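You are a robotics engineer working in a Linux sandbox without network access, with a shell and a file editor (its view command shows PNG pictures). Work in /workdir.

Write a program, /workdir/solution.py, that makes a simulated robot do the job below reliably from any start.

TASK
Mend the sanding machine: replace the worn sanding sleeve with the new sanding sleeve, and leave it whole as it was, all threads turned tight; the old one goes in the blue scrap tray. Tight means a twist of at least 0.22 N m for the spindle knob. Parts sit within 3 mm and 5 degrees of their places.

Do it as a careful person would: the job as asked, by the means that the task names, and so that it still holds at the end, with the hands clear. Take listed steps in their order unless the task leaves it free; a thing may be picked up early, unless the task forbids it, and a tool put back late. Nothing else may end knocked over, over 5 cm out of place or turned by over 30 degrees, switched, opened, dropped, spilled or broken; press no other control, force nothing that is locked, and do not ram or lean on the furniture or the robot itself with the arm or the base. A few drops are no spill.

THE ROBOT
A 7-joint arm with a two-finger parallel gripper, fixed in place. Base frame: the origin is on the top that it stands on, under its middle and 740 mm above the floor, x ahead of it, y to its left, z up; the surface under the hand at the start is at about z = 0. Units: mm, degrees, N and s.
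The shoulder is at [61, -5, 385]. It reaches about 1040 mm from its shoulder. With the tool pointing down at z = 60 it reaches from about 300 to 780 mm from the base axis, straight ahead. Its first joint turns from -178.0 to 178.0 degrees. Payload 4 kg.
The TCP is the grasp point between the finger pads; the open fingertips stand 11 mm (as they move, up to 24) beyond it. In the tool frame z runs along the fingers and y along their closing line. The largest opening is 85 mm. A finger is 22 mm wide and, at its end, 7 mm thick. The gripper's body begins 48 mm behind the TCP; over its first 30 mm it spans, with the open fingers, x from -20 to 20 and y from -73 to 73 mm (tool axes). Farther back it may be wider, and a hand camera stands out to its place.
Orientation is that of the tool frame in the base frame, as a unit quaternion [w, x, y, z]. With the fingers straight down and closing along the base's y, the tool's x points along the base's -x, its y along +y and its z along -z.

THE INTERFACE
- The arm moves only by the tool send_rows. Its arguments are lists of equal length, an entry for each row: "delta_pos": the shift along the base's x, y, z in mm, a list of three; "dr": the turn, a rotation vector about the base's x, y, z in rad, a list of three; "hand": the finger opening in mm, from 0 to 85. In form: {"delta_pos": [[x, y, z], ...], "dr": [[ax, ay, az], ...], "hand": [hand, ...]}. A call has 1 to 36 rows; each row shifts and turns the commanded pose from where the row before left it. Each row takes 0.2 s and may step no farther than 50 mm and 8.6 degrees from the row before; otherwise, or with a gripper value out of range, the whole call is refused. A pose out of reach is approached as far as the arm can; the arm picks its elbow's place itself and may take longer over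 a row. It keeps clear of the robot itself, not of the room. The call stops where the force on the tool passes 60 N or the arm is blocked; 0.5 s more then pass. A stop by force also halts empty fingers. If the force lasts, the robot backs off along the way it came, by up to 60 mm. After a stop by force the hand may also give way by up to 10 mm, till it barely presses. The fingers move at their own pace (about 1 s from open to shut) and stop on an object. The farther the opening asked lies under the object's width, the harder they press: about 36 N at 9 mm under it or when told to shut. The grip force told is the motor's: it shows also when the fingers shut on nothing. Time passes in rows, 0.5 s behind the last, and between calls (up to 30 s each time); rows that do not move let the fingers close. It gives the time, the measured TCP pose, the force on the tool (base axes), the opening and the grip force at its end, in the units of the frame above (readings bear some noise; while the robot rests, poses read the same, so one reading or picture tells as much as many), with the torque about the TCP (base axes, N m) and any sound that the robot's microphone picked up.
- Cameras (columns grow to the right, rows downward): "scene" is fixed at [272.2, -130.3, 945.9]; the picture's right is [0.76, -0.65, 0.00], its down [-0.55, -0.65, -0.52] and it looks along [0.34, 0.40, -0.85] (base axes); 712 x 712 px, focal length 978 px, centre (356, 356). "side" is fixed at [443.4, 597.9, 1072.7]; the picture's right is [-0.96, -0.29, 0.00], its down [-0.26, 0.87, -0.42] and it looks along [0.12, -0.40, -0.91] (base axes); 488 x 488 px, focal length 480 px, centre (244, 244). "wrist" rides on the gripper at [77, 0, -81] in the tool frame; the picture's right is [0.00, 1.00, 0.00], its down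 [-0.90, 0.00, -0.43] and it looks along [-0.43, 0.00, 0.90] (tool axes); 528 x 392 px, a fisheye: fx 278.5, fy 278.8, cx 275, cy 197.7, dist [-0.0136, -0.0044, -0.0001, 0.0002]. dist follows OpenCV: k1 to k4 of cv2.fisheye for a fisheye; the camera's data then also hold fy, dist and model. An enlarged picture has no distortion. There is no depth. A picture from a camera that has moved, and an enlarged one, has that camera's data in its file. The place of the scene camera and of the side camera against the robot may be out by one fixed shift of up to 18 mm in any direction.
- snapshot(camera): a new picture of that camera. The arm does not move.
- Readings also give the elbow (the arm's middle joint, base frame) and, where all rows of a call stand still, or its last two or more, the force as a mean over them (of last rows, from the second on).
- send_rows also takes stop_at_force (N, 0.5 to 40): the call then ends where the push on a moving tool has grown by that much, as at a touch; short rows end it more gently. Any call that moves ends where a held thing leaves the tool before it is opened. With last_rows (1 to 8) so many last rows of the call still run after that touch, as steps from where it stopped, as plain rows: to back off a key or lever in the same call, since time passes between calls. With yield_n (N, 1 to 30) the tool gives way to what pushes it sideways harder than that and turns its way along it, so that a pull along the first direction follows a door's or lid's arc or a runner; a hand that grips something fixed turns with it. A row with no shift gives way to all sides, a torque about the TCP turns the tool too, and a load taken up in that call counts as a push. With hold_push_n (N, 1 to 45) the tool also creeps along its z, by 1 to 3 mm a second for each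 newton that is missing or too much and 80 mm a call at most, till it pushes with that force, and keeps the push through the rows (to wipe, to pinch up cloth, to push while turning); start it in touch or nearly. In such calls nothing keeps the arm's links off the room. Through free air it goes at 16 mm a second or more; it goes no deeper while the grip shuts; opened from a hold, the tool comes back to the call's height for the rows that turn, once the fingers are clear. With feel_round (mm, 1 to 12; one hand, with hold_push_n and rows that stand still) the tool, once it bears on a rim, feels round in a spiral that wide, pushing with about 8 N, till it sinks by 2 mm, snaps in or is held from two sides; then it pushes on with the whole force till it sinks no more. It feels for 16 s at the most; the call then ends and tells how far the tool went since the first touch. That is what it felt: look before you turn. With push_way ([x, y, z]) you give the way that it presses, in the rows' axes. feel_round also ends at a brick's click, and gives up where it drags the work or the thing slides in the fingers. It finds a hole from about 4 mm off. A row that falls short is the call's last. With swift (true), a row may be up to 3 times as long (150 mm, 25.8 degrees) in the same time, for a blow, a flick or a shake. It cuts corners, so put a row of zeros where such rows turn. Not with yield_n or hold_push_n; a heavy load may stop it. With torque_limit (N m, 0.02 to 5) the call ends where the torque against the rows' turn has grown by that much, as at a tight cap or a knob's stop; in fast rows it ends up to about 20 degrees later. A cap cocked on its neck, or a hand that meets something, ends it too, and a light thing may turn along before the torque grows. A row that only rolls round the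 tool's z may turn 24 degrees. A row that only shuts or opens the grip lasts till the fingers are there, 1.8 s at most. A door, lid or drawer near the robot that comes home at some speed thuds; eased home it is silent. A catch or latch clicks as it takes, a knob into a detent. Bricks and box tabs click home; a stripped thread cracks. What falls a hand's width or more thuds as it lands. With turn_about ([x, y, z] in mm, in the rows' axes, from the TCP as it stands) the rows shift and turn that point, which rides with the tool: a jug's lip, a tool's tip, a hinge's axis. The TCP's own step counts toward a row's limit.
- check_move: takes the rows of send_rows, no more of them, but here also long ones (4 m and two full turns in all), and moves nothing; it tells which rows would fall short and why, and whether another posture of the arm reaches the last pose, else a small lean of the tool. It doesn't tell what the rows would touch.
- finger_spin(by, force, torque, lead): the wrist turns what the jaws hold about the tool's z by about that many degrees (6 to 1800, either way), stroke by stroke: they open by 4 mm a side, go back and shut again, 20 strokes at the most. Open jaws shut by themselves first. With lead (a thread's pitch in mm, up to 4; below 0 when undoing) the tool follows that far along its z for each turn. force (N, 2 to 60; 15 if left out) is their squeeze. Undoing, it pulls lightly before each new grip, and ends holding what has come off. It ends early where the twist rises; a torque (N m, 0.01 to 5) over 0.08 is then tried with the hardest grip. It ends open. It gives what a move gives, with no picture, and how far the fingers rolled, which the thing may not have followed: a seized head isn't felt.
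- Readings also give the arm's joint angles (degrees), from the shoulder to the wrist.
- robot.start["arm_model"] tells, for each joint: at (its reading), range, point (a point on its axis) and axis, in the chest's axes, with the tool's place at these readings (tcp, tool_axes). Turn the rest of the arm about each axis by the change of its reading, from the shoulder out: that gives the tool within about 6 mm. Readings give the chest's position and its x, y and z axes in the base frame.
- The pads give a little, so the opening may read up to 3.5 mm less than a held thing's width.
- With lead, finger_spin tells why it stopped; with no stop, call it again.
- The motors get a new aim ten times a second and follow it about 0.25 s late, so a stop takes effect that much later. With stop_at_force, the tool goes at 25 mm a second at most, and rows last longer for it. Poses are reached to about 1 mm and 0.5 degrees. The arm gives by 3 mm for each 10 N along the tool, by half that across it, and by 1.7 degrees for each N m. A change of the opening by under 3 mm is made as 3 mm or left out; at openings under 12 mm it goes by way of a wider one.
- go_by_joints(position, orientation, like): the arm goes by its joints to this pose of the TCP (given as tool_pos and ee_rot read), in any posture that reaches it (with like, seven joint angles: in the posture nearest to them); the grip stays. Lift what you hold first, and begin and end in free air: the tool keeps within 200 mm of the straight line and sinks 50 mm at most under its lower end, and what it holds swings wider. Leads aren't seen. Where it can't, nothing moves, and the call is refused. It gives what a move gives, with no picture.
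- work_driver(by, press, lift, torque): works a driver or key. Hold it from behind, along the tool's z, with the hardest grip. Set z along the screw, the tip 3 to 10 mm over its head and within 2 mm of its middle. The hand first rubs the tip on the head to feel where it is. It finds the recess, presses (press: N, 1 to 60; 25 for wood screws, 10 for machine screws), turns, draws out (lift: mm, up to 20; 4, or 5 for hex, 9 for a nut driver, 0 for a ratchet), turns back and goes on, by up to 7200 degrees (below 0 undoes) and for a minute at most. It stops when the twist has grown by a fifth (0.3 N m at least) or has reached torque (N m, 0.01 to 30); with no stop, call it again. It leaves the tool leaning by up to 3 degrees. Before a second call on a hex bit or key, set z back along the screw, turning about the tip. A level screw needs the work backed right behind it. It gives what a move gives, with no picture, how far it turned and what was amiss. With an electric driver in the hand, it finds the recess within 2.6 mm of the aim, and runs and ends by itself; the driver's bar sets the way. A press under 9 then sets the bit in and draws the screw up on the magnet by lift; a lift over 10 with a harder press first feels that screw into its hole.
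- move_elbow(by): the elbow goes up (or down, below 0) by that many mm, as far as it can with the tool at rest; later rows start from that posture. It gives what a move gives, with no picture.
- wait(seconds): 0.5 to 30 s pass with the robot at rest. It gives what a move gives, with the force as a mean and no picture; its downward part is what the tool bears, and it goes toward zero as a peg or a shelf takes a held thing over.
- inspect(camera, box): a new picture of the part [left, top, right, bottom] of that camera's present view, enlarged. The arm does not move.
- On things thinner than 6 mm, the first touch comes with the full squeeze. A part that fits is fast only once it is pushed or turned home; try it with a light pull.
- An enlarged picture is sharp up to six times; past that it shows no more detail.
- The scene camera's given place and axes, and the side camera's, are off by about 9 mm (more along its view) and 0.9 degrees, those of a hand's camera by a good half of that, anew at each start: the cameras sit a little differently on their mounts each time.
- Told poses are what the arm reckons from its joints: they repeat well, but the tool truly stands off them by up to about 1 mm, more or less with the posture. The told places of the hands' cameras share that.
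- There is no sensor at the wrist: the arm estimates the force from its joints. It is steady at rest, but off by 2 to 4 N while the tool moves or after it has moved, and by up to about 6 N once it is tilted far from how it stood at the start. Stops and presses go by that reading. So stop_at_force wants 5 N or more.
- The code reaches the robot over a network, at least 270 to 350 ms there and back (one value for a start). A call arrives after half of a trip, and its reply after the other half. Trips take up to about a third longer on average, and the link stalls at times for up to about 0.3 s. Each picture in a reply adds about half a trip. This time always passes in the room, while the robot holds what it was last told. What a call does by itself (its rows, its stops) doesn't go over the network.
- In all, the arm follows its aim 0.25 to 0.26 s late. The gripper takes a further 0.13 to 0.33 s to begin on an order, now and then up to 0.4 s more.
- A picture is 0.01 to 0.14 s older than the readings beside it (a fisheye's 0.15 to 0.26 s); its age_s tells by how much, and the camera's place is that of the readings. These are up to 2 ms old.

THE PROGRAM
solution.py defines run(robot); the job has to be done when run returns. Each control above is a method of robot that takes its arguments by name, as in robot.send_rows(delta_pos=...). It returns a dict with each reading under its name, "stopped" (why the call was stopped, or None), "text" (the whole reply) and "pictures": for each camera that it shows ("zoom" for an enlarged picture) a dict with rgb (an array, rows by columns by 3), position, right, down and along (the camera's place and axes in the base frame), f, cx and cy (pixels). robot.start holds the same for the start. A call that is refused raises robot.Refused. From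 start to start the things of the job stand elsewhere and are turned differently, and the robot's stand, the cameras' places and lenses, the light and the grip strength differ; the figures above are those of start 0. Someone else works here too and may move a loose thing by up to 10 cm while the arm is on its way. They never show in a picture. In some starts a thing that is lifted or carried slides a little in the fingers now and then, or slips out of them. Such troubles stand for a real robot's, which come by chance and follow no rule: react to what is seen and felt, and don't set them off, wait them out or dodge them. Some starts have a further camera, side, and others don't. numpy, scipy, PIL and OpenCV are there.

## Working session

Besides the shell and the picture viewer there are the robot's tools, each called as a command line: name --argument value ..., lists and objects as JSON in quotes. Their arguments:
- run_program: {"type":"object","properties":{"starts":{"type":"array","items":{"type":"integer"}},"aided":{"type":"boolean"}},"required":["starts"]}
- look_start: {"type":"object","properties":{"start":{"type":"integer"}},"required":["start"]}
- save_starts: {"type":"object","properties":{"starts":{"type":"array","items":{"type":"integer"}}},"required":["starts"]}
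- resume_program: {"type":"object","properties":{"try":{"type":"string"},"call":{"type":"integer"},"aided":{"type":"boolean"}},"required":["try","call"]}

Start 0 reads:
time_s: 0.0
tool_pos: [486.1, 242.9, 417.2]
ee_rot: [0.0, 0.0, 1.0, 0.0]
ft_force: [0.0, 0.0, 0.0]
moment: [0.0, 0.0, 0.0]
opening: 85.1
grasp_force: 0.1
joint angles: [14.5, 27.4, -25.5, 71.3, 11.5, 83.7, 141.2]
elbow: [246.0, 41.9, 760.0]
chest position: [-0.0, 0.0, 384.7]
chest axes: [[1.0, -0.0002, 0.0], [0.0002, 1.0, 0.0], [0.0, 0.0, 1.0]]
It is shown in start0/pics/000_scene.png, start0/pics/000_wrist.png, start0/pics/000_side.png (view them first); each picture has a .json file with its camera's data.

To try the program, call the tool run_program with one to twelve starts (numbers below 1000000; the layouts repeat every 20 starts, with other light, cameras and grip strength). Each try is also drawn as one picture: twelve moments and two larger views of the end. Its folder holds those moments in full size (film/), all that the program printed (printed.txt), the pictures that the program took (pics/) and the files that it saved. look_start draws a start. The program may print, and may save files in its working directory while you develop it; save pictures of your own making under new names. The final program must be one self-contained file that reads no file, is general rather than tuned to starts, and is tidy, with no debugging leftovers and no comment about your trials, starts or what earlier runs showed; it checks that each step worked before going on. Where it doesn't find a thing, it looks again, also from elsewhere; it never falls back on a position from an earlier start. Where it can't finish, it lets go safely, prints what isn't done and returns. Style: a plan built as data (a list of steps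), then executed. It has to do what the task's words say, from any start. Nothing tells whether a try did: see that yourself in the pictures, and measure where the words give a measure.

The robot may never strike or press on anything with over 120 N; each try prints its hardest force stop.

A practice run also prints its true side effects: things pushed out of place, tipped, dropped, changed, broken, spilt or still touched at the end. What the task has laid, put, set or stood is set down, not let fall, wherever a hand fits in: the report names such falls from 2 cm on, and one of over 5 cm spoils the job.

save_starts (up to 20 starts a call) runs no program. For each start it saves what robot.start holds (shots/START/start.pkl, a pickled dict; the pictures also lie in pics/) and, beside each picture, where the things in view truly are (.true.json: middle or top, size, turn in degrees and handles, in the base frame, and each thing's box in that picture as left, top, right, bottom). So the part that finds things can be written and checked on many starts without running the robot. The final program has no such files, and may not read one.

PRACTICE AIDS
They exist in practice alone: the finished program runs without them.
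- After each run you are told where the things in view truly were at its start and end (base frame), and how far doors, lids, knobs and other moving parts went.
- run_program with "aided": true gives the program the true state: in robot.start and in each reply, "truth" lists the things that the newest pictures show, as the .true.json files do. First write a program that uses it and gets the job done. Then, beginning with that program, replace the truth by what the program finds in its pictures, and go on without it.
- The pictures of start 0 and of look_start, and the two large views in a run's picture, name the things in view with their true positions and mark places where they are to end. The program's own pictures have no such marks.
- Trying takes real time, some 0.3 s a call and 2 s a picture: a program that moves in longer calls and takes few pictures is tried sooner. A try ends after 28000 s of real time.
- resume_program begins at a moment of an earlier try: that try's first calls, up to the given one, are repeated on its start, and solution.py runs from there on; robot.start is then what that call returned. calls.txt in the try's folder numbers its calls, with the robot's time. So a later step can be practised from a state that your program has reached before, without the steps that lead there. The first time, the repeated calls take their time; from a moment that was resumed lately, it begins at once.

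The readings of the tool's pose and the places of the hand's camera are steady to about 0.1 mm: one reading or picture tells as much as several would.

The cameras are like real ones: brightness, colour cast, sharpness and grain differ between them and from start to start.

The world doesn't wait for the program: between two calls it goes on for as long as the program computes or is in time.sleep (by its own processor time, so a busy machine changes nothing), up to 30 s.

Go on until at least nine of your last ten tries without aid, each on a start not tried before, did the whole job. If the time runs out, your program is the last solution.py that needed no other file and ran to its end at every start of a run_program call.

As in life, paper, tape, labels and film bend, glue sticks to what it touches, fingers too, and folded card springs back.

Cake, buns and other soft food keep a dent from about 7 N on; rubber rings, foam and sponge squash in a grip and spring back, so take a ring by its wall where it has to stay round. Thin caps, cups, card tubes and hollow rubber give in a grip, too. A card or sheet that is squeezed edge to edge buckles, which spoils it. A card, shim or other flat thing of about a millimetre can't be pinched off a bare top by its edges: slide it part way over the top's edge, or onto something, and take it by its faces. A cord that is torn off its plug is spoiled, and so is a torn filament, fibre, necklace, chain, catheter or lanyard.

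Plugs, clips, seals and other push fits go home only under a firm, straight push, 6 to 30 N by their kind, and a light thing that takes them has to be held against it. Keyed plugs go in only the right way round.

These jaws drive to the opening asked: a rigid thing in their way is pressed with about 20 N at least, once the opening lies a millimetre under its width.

```bash
cd /workdir; ls -laR . | head -50; cat start0/pics/*.json; nproc; python3 -V; free -g
```

```text
.:
total 16
drwxr-xr-x  4 agent agent 4096 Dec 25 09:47 .
drwxr-xr-x 22 root  root  4096 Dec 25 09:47 ..
drwxr-xr-x  2 agent agent 4096 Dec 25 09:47 pics
drwxr-xr-x  3 agent agent 4096 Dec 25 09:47 start0

./pics:
total 8
drwxr-xr-x 2 agent agent 4096 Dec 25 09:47 .
drwxr-xr-x 4 agent agent 4096 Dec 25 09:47 ..

./start0:
total 12
drwxr-xr-x 3 agent agent 4096 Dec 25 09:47 .
drwxr-xr-x 4 agent agent 4096 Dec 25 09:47 ..
drwxr-xr-x 2 agent agent 4096 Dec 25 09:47 pics

./start0/pics:
total 1228
drwxr-xr-x 2 agent agent   4096 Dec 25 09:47 .
drwxr-xr-x 3 agent agent   4096 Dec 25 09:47 ..
-rw-r--r-- 1 agent agent    196 Jan  1  1970 000_scene.json
-rw-r--r-- 1 agent agent 590088 Jan  1  1970 000_scene.png
-rw-r--r-- 1 agent agent    195 Jan  1  1970 000_side.json
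-rw-r--r-- 1 agent agent 373239 Jan  1  1970 000_side.png
-rw-r--r-- 1 agent agent    272 Jan  1  1970 000_wrist.json
-rw-r--r-- 1 agent agent 263105 Jan  1  1970 000_wrist.png
{"position": [272.2, -130.3, 945.9], "right": [0.7593, -0.6508, 0.0], "down": [-0.5546, -0.6471, -0.5231], "along": [0.3404, 0.3972, -0.8523], "f": 978.1, "cx": 356.0, "cy": 356.0, "age_s": 0.023}{"position": [443.4, 597.9, 1072.7], "right": [-0.9575, -0.2886, 0.0], "down": [-0.2619, 0.8692, -0.4194], "along": [0.121, -0.4016, -0.9078], "f": 480.4, "cx": 244.0, "cy": 244.0, "age_s": 0.02}{"position": [409.5, 242.5, 499.0], "right": [0.0023, 1.0, -0.0017], "down": [0.9019, -0.0013, 0.4318], "along": [0.4318, -0.0024, -0.9019], "f": 278.5, "cx": 275.0, "cy": 197.7, "fy": 278.8, "dist": [-0.0136, -0.0044, -0.0001, 0.0002], "model": "fisheye", "age_s": 0.237}2
Python 3.13.15
               total        used        free      shared  buff/cache   available
Mem:               3           0           3           0           0           3
Swap:              0           0           0
```

View /workdir/start0/pics/000_scene.png

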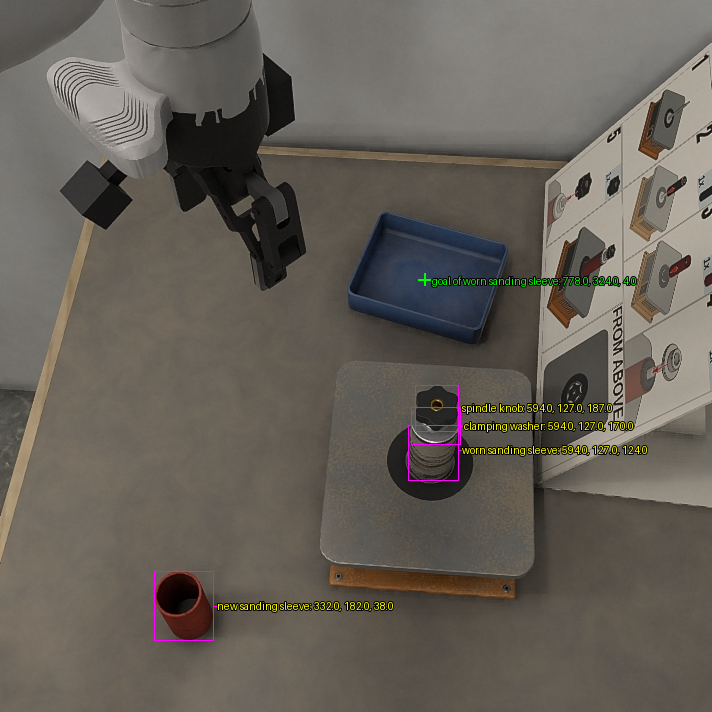

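View /workdir/start0/pics/000_wrist.png

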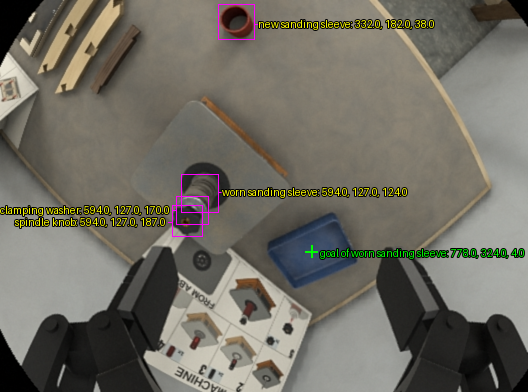

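View /workdir/start0/pics/000_side.png

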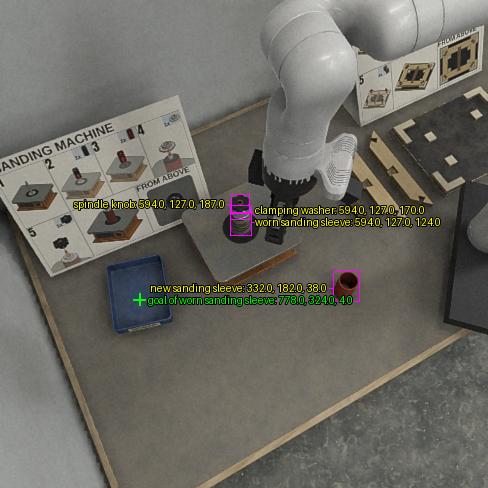

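save_starts --starts '[0,1,2,3,4,5,6,7,8,9,10,11,12,13,14,15,16,17,18,19]'

```text
shots/0: start.pkl, pics/000_scene.true.json, pics/000_wrist.true.json, pics/000_side.true.json
shots/1: start.pkl, pics/000_scene.true.json, pics/000_wrist.true.json, pics/000_side.true.json
shots/2: start.pkl, pics/000_scene.true.json, pics/000_wrist.true.json, pics/000_side.true.json
shots/3: start.pkl, pics/000_scene.true.json, pics/000_wrist.true.json, pics/000_side.true.json
shots/4: start.pkl, pics/000_scene.true.json, pics/000_wrist.true.json, pics/000_side.true.json
shots/5: start.pkl, pics/000_scene.true.json, pics/000_wrist.true.json, pics/000_side.true.json
shots/6: start.pkl, pics/000_scene.true.json, pics/000_wrist.true.json, pics/000_side.true.json
shots/7: start.pkl, pics/000_scene.true.json, pics/000_wrist.true.json, pics/000_side.true.json
shots/8: start.pkl, pics/000_scene.true.json, pics/000_wrist.true.json, pics/000_side.true.json
shots/9: start.pkl, pics/000_scene.true.json, pics/000_wrist.true.json, pics/000_side.true.json
shots/10: start.pkl, pics/000_scene.true.json, pics/000_wrist.true.json, pics/000_side.true.json
shots/11: start.pkl, pics/000_scene.true.json, pics/000_wrist.true.json, pics/000_side.true.json
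shots/12: start.pkl, pics/000_scene.true.json, pics/000_wrist.true.json, pics/000_side.true.json
shots/13: start.pkl, pics/000_scene.true.json, pics/000_wrist.true.json, pics/000_side.true.json
shots/14: start.pkl, pics/000_scene.true.json, pics/000_wrist.true.json, pics/000_side.true.json
shots/15: start.pkl, pics/000_scene.true.json, pics/000_wrist.true.json, pics/000_side.true.json
shots/16: start.pkl, pics/000_scene.true.json, pics/000_wrist.true.json, pics/000_side.true.json
shots/17: start.pkl, pics/000_scene.true.json, pics/000_wrist.true.json, pics/000_side.true.json
shots/18: start.pkl, pics/000_scene.true.json, pics/000_wrist.true.json, pics/000_side.true.json
shots/19: start.pkl, pics/000_scene.true.json, pics/000_wrist.true.json, pics/000_side.true.json
```

```bash
cd /workdir; ls shots/0 shots/0/pics; cat shots/0/pics/000_scene.true.json; echo; python3 -c "
import pickle
d=pickle.load(open('shots/0/start.pkl','rb'))
for k,v in d.items():
    if k=='pictures':
        for c,p in v.items(): print(c,{a:(b if a!='rgb' else b.shape) for a,b in p.items()})
    else: print(k,repr(v))
"; pip list 2>/dev/null
```

```text
shots/0:
pics
start.pkl

shots/0/pics:
000_scene.json
000_scene.png
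000_scene.true.json
000_side.json
000_side.png
000_side.true.json
000_wrist.json
000_wrist.png
000_wrist.true.json
{"time_s": 0.0, "things": [{"name": "new sanding sleeve", "centre": [332.0, 182.0, 38.0], "size": [44.0, 44.0, 76.0], "yaw": 134.0, "tilt": 0, "foot_top_z": [0.0, 76.0], "box": [154, 571, 213, 640]}, {"name": "clamping washer", "centre": [594.0, 127.0, 170.0], "size": [44.0, 44.0, 12.0], "yaw": -135.0, "tilt": 0, "foot_top_z": [164.0, 176.0], "box": [411, 407, 460, 444]}, {"name": "spindle knob", "centre": [594.0, 127.0, 187.0], "size": [41.0, 36.0, 22.0], "yaw": -135.0, "tilt": 0, "foot_top_z": [176.0, 198.0], "box": [415, 385, 458, 431]}, {"name": "worn sanding sleeve", "centre": [594.0, 127.0, 124.0], "size": [44.0, 44.0, 76.0], "yaw": -135.0, "tilt": 0, "foot_top_z": [86.0, 162.0], "box": [408, 425, 458, 480]}, {"name": "bobbin scrap", "top": [778.0, 324.0, 4.0], "size": [124.0, 154.0], "yaw": -150.0}]}
stopped None
text 'time_s: 0.0\ntool_pos: [486.1, 242.9, 417.2]\nee_rot: [0.0, 0.0, 1.0, 0.0]\nft_force: [0.0, 0.0, 0.0]\nmoment: [0.0, 0.0, 0.0]\nopening: 85.1\ngrasp_force: 0.1\njoint angles: [14.5, 27.4, -25.5, 71.3, 11.5, 83.7, 141.2]\nelbow: [246.0, 41.9, 760.0]\nchest position: [-0.0, 0.0, 384.7]\nchest axes: [[1.0, -0.0002, 0.0], [0.0002, 1.0, 0.0], [0.0, 0.0, 1.0]]'
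time_s 0.0
tool_pos [486.1, 242.9, 417.2]
ee_rot [0.0, 0.0, 1.0, 0.0]
ft_force [0.0, 0.0, 0.0]
moment [0.0, 0.0, 0.0]
opening 85.1
grasp_force 0.1
joint angles [14.5, 27.4, -25.5, 71.3, 11.5, 83.7, 141.2]
elbow [246.0, 41.9, 760.0]
chest position [-0.0, 0.0, 384.7]
chest axes [[1.0, -0.0002, 0.0], [0.0002, 1.0, 0.0], [0.0, 0.0, 1.0]]
scene {'position': array([ 272.2, -130.3,  945.9]), 'right': array([ 0.7593, -0.6508,  0.    ]), 'down': array([-0.5546, -0.6471, -0.5231]), 'along': array([ 0.3404,  0.3972, -0.8523]), 'f': 978.1, 'cx': 356.0, 'cy': 356.0, 'age_s': 0.023, 'rgb': (712, 712, 3)}
wrist {'position': array([409.5, 242.5, 499. ]), 'right': array([ 0.0023,  1.    , -0.0017]), 'down': array([ 0.9019, -0.0013,  0.4318]), 'along': array([ 0.4318, -0.0024, -0.9019]), 'f': 278.5, 'cx': 275.0, 'cy': 197.7, 'fy': 278.8, 'dist': array([-0.0136, -0.0044, -0.0001,  0.0002]), 'model': 'fisheye', 'age_s': 0.237, 'rgb': (392, 528, 3)}
side {'position': array([ 443.4,  597.9, 1072.7]), 'right': array([-0.9575, -0.2886,  0.    ]), 'down': array([-0.2619,  0.8692, -0.4194]), 'along': array([ 0.121 , -0.4016, -0.9078]), 'f': 480.4, 'cx': 244.0, 'cy': 244.0, 'age_s': 0.02, 'rgb': (488, 488, 3)}
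arm_model {'at': [14.51, 27.35, -25.53, 71.34, 11.51, 83.73, 141.24], 'range': [[-175.0, 175.0], [-126.0, 126.0], [-175.0, 175.0], [2.0, 145.0], [-175.0, 175.0], [-117.0, 117.0], [-175.0, 175.0]], 'point': [[60.0, 0.0, -128.3], [61.3, -5.2, 0.0], [156.5, 12.8, 186.9], [246.3, 42.0, 375.0], [404.1, 176.7, 353.6], [486.1, 242.8, 342.1], [486.1, 242.9, 174.7]], 'axis': [[0.0, 0.0, 1.0], [-0.2506, 0.9681, 0.0], [-0.4448, -0.1151, -0.8882], [-0.5967, 0.7777, 0.198], [-0.7751, -0.6224, 0.1086], [-0.6261, 0.7797, -0.0003], [-0.0006, -0.0001, 1.0]], 'slides': [False, False, False, False, False, False, False], 'tcp': [486.1, 243.0, 32.6], 'tool_axes': [[-1.0, -0.0001, -0.0006], [-0.0001, 1.0, 0.0001], [0.0006, 0.0001, -1.0]]}
```

```bash
cd /workdir; python3 -c "
import pickle,json,glob
for s in range(20):
    d=pickle.load(open(f'shots/{s}/start.pkl','rb'))
    print(s,d['tool_pos'],d['ee_rot'],d['joint angles'],list(d['pictures']), d['chest position'])
    seen={}
    for f in sorted(glob.glob(f'shots/{s}/pics/*.true.json')):
        for t in json.load(open(f))['things']:
            seen.setdefault(t['name'],[t,[]])[1].append(f.split('_')[-1][:2])
    for n,(t,c) in seen.items():
        print('    ',n,t.get('centre',t.get('top')),t['size'],t['yaw'],t.get('tilt'),t.get('foot_top_z'),c)
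"
python3 -c "
from PIL import Image
for cam,n,w,h in (('scene',4,480,480),('wrist',4,480,356)):
  for part in (0,1):
    im=Image.new('RGB',(w*4,h*3))
    for i in range(10):
        s=part*10+i
        im.paste(Image.open(f'/workdir/shots/{s}/pics/000_{cam}.png').resize((w,h)),((i%4)*w,(i//4)*h))
    im.save(f'/tmp/m_{cam}{part}.png')
"
```

```text
0 [486.1, 242.9, 417.2] [0.0, 0.0, 1.0, 0.0] [14.5, 27.4, -25.5, 71.3, 11.5, 83.7, 141.2] ['scene', 'wrist', 'side'] [-0.0, 0.0, 384.7]
     new sanding sleeve [332.0, 182.0, 38.0] [44.0, 44.0, 76.0] 134.0 0 [0.0, 76.0] ['sc', 'si', 'wr']
     clamping washer [594.0, 127.0, 170.0] [44.0, 44.0, 12.0] -135.0 0 [164.0, 176.0] ['sc', 'si', 'wr']
     spindle knob [594.0, 127.0, 187.0] [41.0, 36.0, 22.0] -135.0 0 [176.0, 198.0] ['sc', 'si', 'wr']
     worn sanding sleeve [594.0, 127.0, 124.0] [44.0, 44.0, 76.0] -135.0 0 [86.0, 162.0] ['sc', 'si', 'wr']
     bobbin scrap [778.0, 324.0, 4.0] [124.0, 154.0] -150.0 None None ['sc', 'si', 'wr']
1 [198.4, 319.3, 470.3] [0.0, -0.001, 1.0, 0.0] [65.7, 4.8, -0.7, 89.7, 0.0, 85.6, 113.7] ['scene', 'wrist', 'side'] [-0.2, 0.1, 384.8]
     new sanding sleeve [338.0, 188.0, 38.0] [44.0, 44.0, 76.0] -87.0 0 [0.0, 76.0] ['sc', 'si', 'wr']
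     clamping washer [330.0, 360.0, 170.0] [44.0, 44.0, 12.0] -90.0 0 [164.0, 176.0] ['sc', 'si', 'wr']
     spindle knob [330.0, 360.0, 187.0] [41.0, 36.0, 22.0] -90.0 0 [176.0, 198.0] ['sc', 'si', 'wr']
     worn sanding sleeve [330.0, 360.0, 124.0] [44.0, 44.0, 76.0] -90.0 0 [86.0, 162.0] ['sc', 'si', 'wr']
     bobbin scrap [297.0, 626.0, 4.0] [124.0, 154.0] -85.0 None None ['sc', 'si', 'wr']
2 [-23.8, -375.3, 470.1] [0.0, 0.0, 1.0, -0.001] [-99.8, 9.5, 3.7, 84.2, -0.7, 86.2, -76.4] ['scene', 'wrist', 'side'] [0.0, 0.1, 384.7]
     new sanding sleeve [18.0, -318.0, 38.0] [44.0, 44.0, 76.0] 153.0 0 [0.0, 76.0] ['sc', 'si', 'wr']
     clamping washer [92.0, -559.0, 170.0] [44.0, 44.0, 12.0] 135.0 0 [164.0, 176.0] ['sc', 'si', 'wr']
     spindle knob [92.0, -559.0, 187.0] [41.0, 36.0, 22.0] 135.0 0 [176.0, 198.0] ['sc', 'si', 'wr']
     worn sanding sleeve [92.0, -559.0, 124.0] [44.0, 44.0, 76.0] 135.0 0 [86.0, 162.0] ['sc', 'si', 'wr']
     bobbin scrap [279.0, -713.0, 4.0] [124.0, 154.0] 141.0 None None ['sc', 'si', 'wr']
3 [378.6, 319.3, 385.3] [0.0, 0.0, 1.0, 0.0] [40.3, 20.9, -6.7, 84.6, 2.5, 74.6, 132.8] ['scene', 'wrist', 'side'] [-0.1, 0.1, 384.8]
     new sanding sleeve [342.0, 372.0, 38.0] [44.0, 44.0, 76.0] -155.0 0 [0.0, 76.0] ['sc', 'si', 'wr']
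     clamping washer [330.0, 560.0, 170.0] [44.0, 44.0, 12.0] -90.0 0 [164.0, 176.0] ['sc', 'si', 'wr']
     spindle knob [330.0, 560.0, 187.0] [41.0, 36.0, 22.0] -90.0 0 [176.0, 198.0] ['sc', 'si', 'wr']
     worn sanding sleeve [330.0, 560.0, 124.0] [44.0, 44.0, 76.0] -90.0 0 [86.0, 162.0] ['sc', 'si', 'wr']
     bobbin scrap [185.0, 749.0, 4.0] [124.0, 154.0] -87.0 None None ['sc', 'si', 'wr']
     walnut cross rail [300.0, 265.0, 9.0] [149.0, 26.0, 18.0] 0.0 0 [0.0, 18.0] ['sc', 'si', 'wr']
     long maple rail [315.0, 195.0, 9.0] [258.0, 40.0, 18.0] 0.0 0 [0.0, 18.0] ['sc', 'sc', 'si', 'si', 'wr', 'wr']
4 [168.9, -335.5, 465.2] [0.0, -0.001, 1.0, 0.0] [-68.9, 5.3, 3.8, 89.9, -0.4, 84.8, -107.2] ['scene', 'wrist', 'side'] [-0.0, 0.1, 384.8]
     new sanding sleeve [278.0, -377.0, 38.0] [44.0, 44.0, 76.0] -96.0 0 [0.0, 76.0] ['sc', 'si', 'wr']
     clamping washer [234.0, -629.0, 170.0] [44.0, 44.0, 12.0] 135.0 0 [164.0, 176.0] ['sc', 'si', 'wr']
     spindle knob [234.0, -629.0, 187.0] [41.0, 36.0, 22.0] 135.0 0 [176.0, 198.0] ['sc', 'si', 'wr']
     worn sanding sleeve [234.0, -629.0, 124.0] [44.0, 44.0, 76.0] 135.0 0 [86.0, 162.0] ['sc', 'si', 'wr']
     bobbin scrap [430.0, -742.0, 4.0] [124.0, 154.0] 129.0 None None ['sc', 'si', 'wr']
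5 [437.0, -75.4, 393.8] [0.0, -0.002, 1.0, -0.002] [32.9, 15.8, 57.3, 97.2, -13.6, 74.5, -152.7] ['scene', 'wrist', 'side'] [-0.0, 0.0, 384.7]
     new sanding sleeve [389.0, 19.0, 38.0] [44.0, 44.0, 76.0] 103.0 0 [0.0, 76.0] ['sc', 'si', 'wr']
     clamping washer [594.0, 127.0, 170.0] [44.0, 44.0, 12.0] -135.0 0 [164.0, 176.0] ['sc', 'si', 'wr']
     spindle knob [594.0, 127.0, 187.0] [41.0, 36.0, 22.0] -135.0 0 [176.0, 198.0] ['sc', 'si', 'wr']
     worn sanding sleeve [594.0, 127.0, 124.0] [44.0, 44.0, 76.0] -135.0 0 [86.0, 162.0] ['sc', 'si', 'wr']
     bobbin scrap [684.0, 332.0, 4.0] [124.0, 154.0] -116.0 None None ['sc', 'si', 'wr']
     walnut cross rail [364.0, -60.0, 9.0] [149.0, 26.0, 18.0] -45.0 0 [0.0, 18.0] ['sc', 'si', 'wr']
     long maple rail [325.0, -120.0, 9.0] [258.0, 40.0, 18.0] -45.0 0 [0.0, 18.0] ['sc', 'sc', 'si', 'si', 'wr', 'wr']
6 [228.7, 398.8, 429.1] [0.0, 0.001, 1.0, 0.001] [64.5, 17.0, -3.3, 81.9, 0.9, 81.0, 112.1] ['scene', 'wrist', 'side'] [-0.0, -0.3, 384.8]
     new sanding sleeve [581.0, 10.0, 38.0] [44.0, 44.0, 76.0] 0.0 0 [0.0, 76.0] ['sc', 'si', 'wr']
     clamping washer [665.0, 198.0, 170.0] [44.0, 44.0, 12.0] -135.0 0 [164.0, 176.0] ['sc', 'si', 'wr']
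     spindle knob [665.0, 198.0, 187.0] [41.0, 36.0, 22.0] -135.0 0 [176.0, 198.0] ['sc', 'si', 'wr']
     worn sanding sleeve [665.0, 198.0, 124.0] [44.0, 44.0, 76.0] -135.0 0 [86.0, 162.0] ['sc', 'si', 'wr']
     bobbin scrap [732.0, 448.0, 4.0] [124.0, 154.0] -147.0 None None ['sc', 'si', 'wr']
7 [226.4, 400.1, 378.7] [0.0, 0.0, 1.0, 0.0] [64.7, 18.7, -3.4, 89.1, 1.1, 72.3, 111.6] ['scene', 'wrist', 'side'] [-0.1, 0.1, 384.9]
     new sanding sleeve [306.0, 141.0, 38.0] [44.0, 44.0, 76.0] 150.0 0 [0.0, 76.0] ['sc', 'si', 'wr']
     clamping washer [488.0, 92.0, 170.0] [44.0, 44.0, 12.0] -135.0 0 [164.0, 176.0] ['sc', 'si', 'wr']
     spindle knob [488.0, 92.0, 187.0] [41.0, 36.0, 22.0] -135.0 0 [176.0, 198.0] ['sc', 'si', 'wr']
     worn sanding sleeve [488.0, 92.0, 124.0] [44.0, 44.0, 76.0] -135.0 0 [86.0, 162.0] ['sc', 'si', 'wr']
     bobbin scrap [632.0, 283.0, 4.0] [124.0, 154.0] -131.0 None None ['sc', 'si', 'wr']
8 [239.6, -392.2, 399.6] [0.0, 0.0, 1.0, 0.0] [-62.4, 17.4, 4.4, 86.8, -1.4, 75.8, -113.0] ['scene', 'wrist', 'side'] [-0.0, -0.0, 384.8]
     new sanding sleeve [103.0, -237.0, 38.0] [44.0, 44.0, 76.0] -179.0 0 [0.0, 76.0] ['sc', 'si', 'wr']
     clamping washer [57.0, -523.0, 170.0] [44.0, 44.0, 12.0] 135.0 0 [164.0, 176.0] ['sc', 'si', 'wr']
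     spindle knob [57.0, -523.0, 187.0] [41.0, 36.0, 22.0] 135.0 0 [176.0, 198.0] ['sc', 'si', 'wr']
     worn sanding sleeve [57.0, -523.0, 124.0] [44.0, 44.0, 76.0] 135.0 0 [86.0, 162.0] ['sc', 'si', 'wr']
     bobbin scrap [275.0, -615.0, 4.0] [124.0, 154.0] 114.0 None None ['sc', 'si', 'wr']
9 [288.8, 357.9, 452.4] [0.0, 0.001, 1.0, 0.0] [62.2, 15.3, 6.8, 80.0, -1.8, 84.8, 124.5] ['scene', 'wrist', 'side'] [-0.2, 0.0, 384.7]
     new sanding sleeve [495.0, 232.0, 38.0] [44.0, 44.0, 76.0] 52.0 0 [0.0, 76.0] ['sc', 'si', 'wr']
     clamping washer [629.0, 163.0, 170.0] [44.0, 44.0, 12.0] -135.0 0 [164.0, 176.0] ['sc', 'si', 'wr']
     spindle knob [629.0, 163.0, 187.0] [41.0, 36.0, 22.0] -135.0 0 [176.0, 198.0] ['sc', 'si', 'wr']
     worn sanding sleeve [629.0, 163.0, 124.0] [44.0, 44.0, 76.0] -135.0 0 [86.0, 162.0] ['sc', 'si', 'wr']
     bobbin scrap [811.0, 347.0, 4.0] [124.0, 154.0] -135.0 None None ['sc', 'si', 'wr']
10 [139.9, -437.9, 388.1] [0.0, 0.0, 1.0, 0.0] [-76.4, 19.6, 4.8, 85.8, -1.7, 74.7, -98.6] ['scene', 'wrist', 'side'] [0.2, -0.0, 384.8]
     new sanding sleeve [243.0, -151.0, 38.0] [44.0, 44.0, 76.0] 33.0 0 [0.0, 76.0] ['sc', 'si', 'wr']
     clamping washer [410.0, -280.0, 170.0] [44.0, 44.0, 12.0] -180.0 0 [164.0, 176.0] ['sc', 'si', 'wr']
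     spindle knob [410.0, -280.0, 187.0] [41.0, 36.0, 22.0] -180.0 0 [176.0, 198.0] ['sc', 'si', 'wr']
     worn sanding sleeve [410.0, -280.0, 124.0] [44.0, 44.0, 76.0] 180.0 0 [86.0, 162.0] ['sc', 'si', 'wr']
     bobbin scrap [636.0, -234.0, 4.0] [124.0, 154.0] 176.0 None None ['sc', 'si', 'wr']
     walnut cross rail [115.0, -250.0, 9.0] [149.0, 26.0, 18.0] -90.0 0 [0.0, 18.0] ['sc', 'si', 'wr']
     long maple rail [45.0, -265.0, 9.0] [258.0, 40.0, 18.0] -90.0 0 [0.0, 18.0] ['sc', 'si', 'wr']
11 [317.9, 332.4, 466.6] [0.0, 0.0, 1.0, 0.002] [58.4, 14.5, 8.8, 78.5, -2.3, 87.1, 130.2] ['scene', 'wrist', 'side'] [-0.0, -0.2, 384.9]
     new sanding sleeve [381.0, -60.0, 38.0] [44.0, 44.0, 76.0] 38.0 0 [0.0, 76.0] ['sc', 'si', 'wr']
     clamping washer [488.0, 92.0, 170.0] [44.0, 44.0, 12.0] -135.0 0 [164.0, 176.0] ['sc', 'si', 'wr']
     spindle knob [488.0, 92.0, 187.0] [41.0, 36.0, 22.0] -135.0 0 [176.0, 198.0] ['sc', 'si', 'wr']
     worn sanding sleeve [488.0, 92.0, 124.0] [44.0, 44.0, 76.0] -135.0 0 [86.0, 162.0] ['sc', 'si', 'wr']
     bobbin scrap [602.0, 284.0, 4.0] [124.0, 154.0] -126.0 None None ['sc', 'si', 'wr']
12 [453.9, -71.8, 434.3] [0.0, 0.0, 1.0, 0.001] [8.1, 12.5, 23.8, 87.8, -5.2, 80.7, -164.0] ['scene', 'wrist', 'side'] [-0.0, -0.1, 384.8]
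     new sanding sleeve [431.0, 259.0, 38.0] [44.0, 44.0, 76.0] -30.0 0 [0.0, 76.0] ['sc', 'si', 'wr']
     clamping washer [559.0, 163.0, 170.0] [44.0, 44.0, 12.0] -135.0 0 [164.0, 176.0] ['sc', 'si', 'wr']
     spindle knob [559.0, 163.0, 187.0] [41.0, 36.0, 22.0] -135.0 0 [176.0, 198.0] ['sc', 'si', 'wr']
     worn sanding sleeve [559.0, 163.0, 124.0] [44.0, 44.0, 76.0] -135.0 0 [86.0, 162.0] ['sc', 'si', 'wr']
     bobbin scrap [712.0, 384.0, 4.0] [124.0, 154.0] -128.0 None None ['sc', 'si', 'wr']
     walnut cross rail [329.0, -25.0, 9.0] [149.0, 26.0, 18.0] -45.0 0 [0.0, 18.0] ['sc', 'si', 'wr']
13 [413.8, 200.4, 438.8] [0.0, 0.0, 1.0, 0.0] [4.5, 16.1, -33.5, 84.4, 8.9, 82.2, 141.8] ['scene', 'wrist', 'side'] [0.0, 0.3, 384.8]
     new sanding sleeve [397.0, 120.0, 38.0] [44.0, 44.0, 76.0] -23.0 0 [0.0, 76.0] ['sc', 'si', 'wr']
     clamping washer [629.0, 163.0, 170.0] [44.0, 44.0, 12.0] -135.0 0 [164.0, 176.0] ['sc', 'si', 'wr']
     spindle knob [629.0, 163.0, 187.0] [41.0, 36.0, 22.0] -135.0 0 [176.0, 198.0] ['sc', 'si', 'wr']
     worn sanding sleeve [629.0, 163.0, 124.0] [44.0, 44.0, 76.0] -135.0 0 [86.0, 162.0] ['sc', 'si', 'wr']
     bobbin scrap [679.0, 411.0, 4.0] [124.0, 154.0] -140.0 None None ['sc', 'si', 'wr']
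14 [402.7, 222.7, 472.6] [0.001, 0.001, 1.0, 0.0] [18.1, 14.1, -19.9, 78.9, 4.8, 87.7, 142.4] ['scene', 'wrist', 'side'] [-0.0, 0.0, 384.8]
     new sanding sleeve [281.0, 227.0, 38.0] [44.0, 44.0, 76.0] -36.0 0 [0.0, 76.0] ['sc', 'si', 'wr']
     clamping washer [523.0, 127.0, 170.0] [44.0, 44.0, 12.0] -135.0 0 [164.0, 176.0] ['sc', 'si', 'wr']
     spindle knob [523.0, 127.0, 187.0] [41.0, 36.0, 22.0] -135.0 0 [176.0, 198.0] ['sc', 'si', 'wr']
     worn sanding sleeve [523.0, 127.0, 124.0] [44.0, 44.0, 76.0] -135.0 0 [86.0, 162.0] ['sc', 'si', 'wr']
     bobbin scrap [672.0, 308.0, 4.0] [124.0, 154.0] -134.0 None None ['sc', 'si', 'wr']
15 [362.6, 100.4, 472.2] [0.0, 0.0, 1.0, 0.0] [-53.3, 13.1, -86.1, 92.1, 13.1, 87.1, 146.5] ['scene', 'wrist', 'side'] [0.1, 0.1, 384.8]
     new sanding sleeve [355.0, 379.0, 38.0] [44.0, 44.0, 76.0] -28.0 0 [0.0, 76.0] ['sc', 'si', 'wr']
     clamping washer [330.0, 560.0, 170.0] [44.0, 44.0, 12.0] -90.0 0 [164.0, 176.0] ['sc', 'si', 'wr']
     spindle knob [330.0, 560.0, 187.0] [41.0, 36.0, 22.0] -90.0 0 [176.0, 198.0] ['sc', 'si', 'wr']
     worn sanding sleeve [330.0, 560.0, 124.0] [44.0, 44.0, 76.0] -90.0 0 [86.0, 162.0] ['sc', 'si', 'wr']
     bobbin scrap [215.0, 787.0, 4.0] [124.0, 154.0] -127.0 None None ['sc', 'si', 'wr']
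16 [536.1, -88.0, 378.3] [0.0, -0.001, 1.0, 0.0] [18.9, 30.2, 49.2, 80.2, -22.7, 79.8, -149.6] ['scene', 'wrist', 'side'] [0.1, -0.1, 384.9]
     new sanding sleeve [302.0, 172.0, 38.0] [44.0, 44.0, 76.0] -18.0 0 [0.0, 76.0] ['sc', 'si', 'wr']
     clamping washer [559.0, 92.0, 170.0] [44.0, 44.0, 12.0] -135.0 0 [164.0, 176.0] ['sc', 'si', 'wr']
     spindle knob [559.0, 92.0, 187.0] [41.0, 36.0, 22.0] -135.0 0 [176.0, 198.0] ['sc', 'si', 'wr']
     worn sanding sleeve [559.0, 92.0, 124.0] [44.0, 44.0, 76.0] -135.0 0 [86.0, 162.0] ['sc', 'si', 'wr']
     bobbin scrap [639.0, 348.0, 4.0] [124.0, 154.0] -152.0 None None ['sc', 'si', 'wr']
     walnut cross rail [329.0, -95.0, 9.0] [149.0, 26.0, 18.0] -45.0 0 [0.0, 18.0] ['sc', 'si', 'wr']
17 [312.5, 337.3, 474.3] [0.0, 0.0, 1.0, 0.0] [55.7, 14.6, 3.8, 76.8, -1.0, 88.6, 127.9] ['scene', 'wrist', 'side'] [0.2, 0.1, 384.8]
     new sanding sleeve [474.0, -23.0, 38.0] [44.0, 44.0, 76.0] 16.0 0 [0.0, 76.0] ['sc', 'si', 'wr']
     clamping washer [559.0, 163.0, 170.0] [44.0, 44.0, 12.0] -135.0 0 [164.0, 176.0] ['sc', 'si', 'wr']
     spindle knob [559.0, 163.0, 187.0] [41.0, 36.0, 22.0] -135.0 0 [176.0, 198.0] ['sc', 'si', 'wr']
     worn sanding sleeve [559.0, 163.0, 124.0] [44.0, 44.0, 76.0] -135.0 0 [86.0, 162.0] ['sc', 'si', 'wr']
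     bobbin scrap [671.0, 405.0, 4.0] [124.0, 154.0] -167.0 None None ['sc', 'si', 'wr']
18 [359.0, 112.9, 475.2] [0.0, -0.001, 1.0, 0.0] [-50.2, 11.3, -83.2, 91.5, 11.2, 87.2, 146.7] ['scene', 'wrist', 'side'] [-0.0, 0.0, 384.9]
     new sanding sleeve [428.0, 49.0, 38.0] [44.0, 44.0, 76.0] -145.0 0 [0.0, 76.0] ['sc', 'si', 'wr']
     clamping washer [559.0, 163.0, 170.0] [44.0, 44.0, 12.0] -135.0 0 [164.0, 176.0] ['sc', 'si', 'wr']
     spindle knob [559.0, 163.0, 187.0] [41.0, 36.0, 22.0] -135.0 0 [176.0, 198.0] ['sc', 'si', 'wr']
     worn sanding sleeve [559.0, 163.0, 124.0] [44.0, 44.0, 76.0] -135.0 0 [86.0, 162.0] ['sc', 'si', 'wr']
     bobbin scrap [742.0, 365.0, 4.0] [124.0, 154.0] -121.0 None None ['sc', 'si', 'wr']
19 [448.6, 101.5, 376.4] [0.0, 0.0, 1.0, 0.0] [-18.4, 20.0, -44.8, 94.1, 14.7, 71.9, 150.6] ['scene', 'wrist', 'side'] [-0.0, 0.1, 384.7]
     new sanding sleeve [442.0, 123.0, 38.0] [44.0, 44.0, 76.0] 168.0 0 [0.0, 76.0] ['sc', 'si', 'wr']
     clamping washer [629.0, 163.0, 170.0] [44.0, 44.0, 12.0] -135.0 0 [164.0, 176.0] ['sc', 'si', 'wr']
     spindle knob [629.0, 163.0, 187.0] [41.0, 36.0, 22.0] -135.0 0 [176.0, 198.0] ['sc', 'si', 'wr']
     worn sanding sleeve [629.0, 163.0, 124.0] [44.0, 44.0, 76.0] -135.0 0 [86.0, 162.0] ['sc', 'si', 'wr']
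     bobbin scrap [775.0, 346.0, 4.0] [124.0, 154.0] -152.0 None None ['sc', 'si', 'wr']
     walnut cross rail [400.0, -25.0, 9.0] [149.0, 26.0, 18.0] -45.0 0 [0.0, 18.0] ['sc', 'si', 'wr']
     long maple rail [361.0, -85.0, 9.0] [258.0, 40.0, 18.0] -45.0 0 [0.0, 18.0] ['sc', 'si', 'wr']
```

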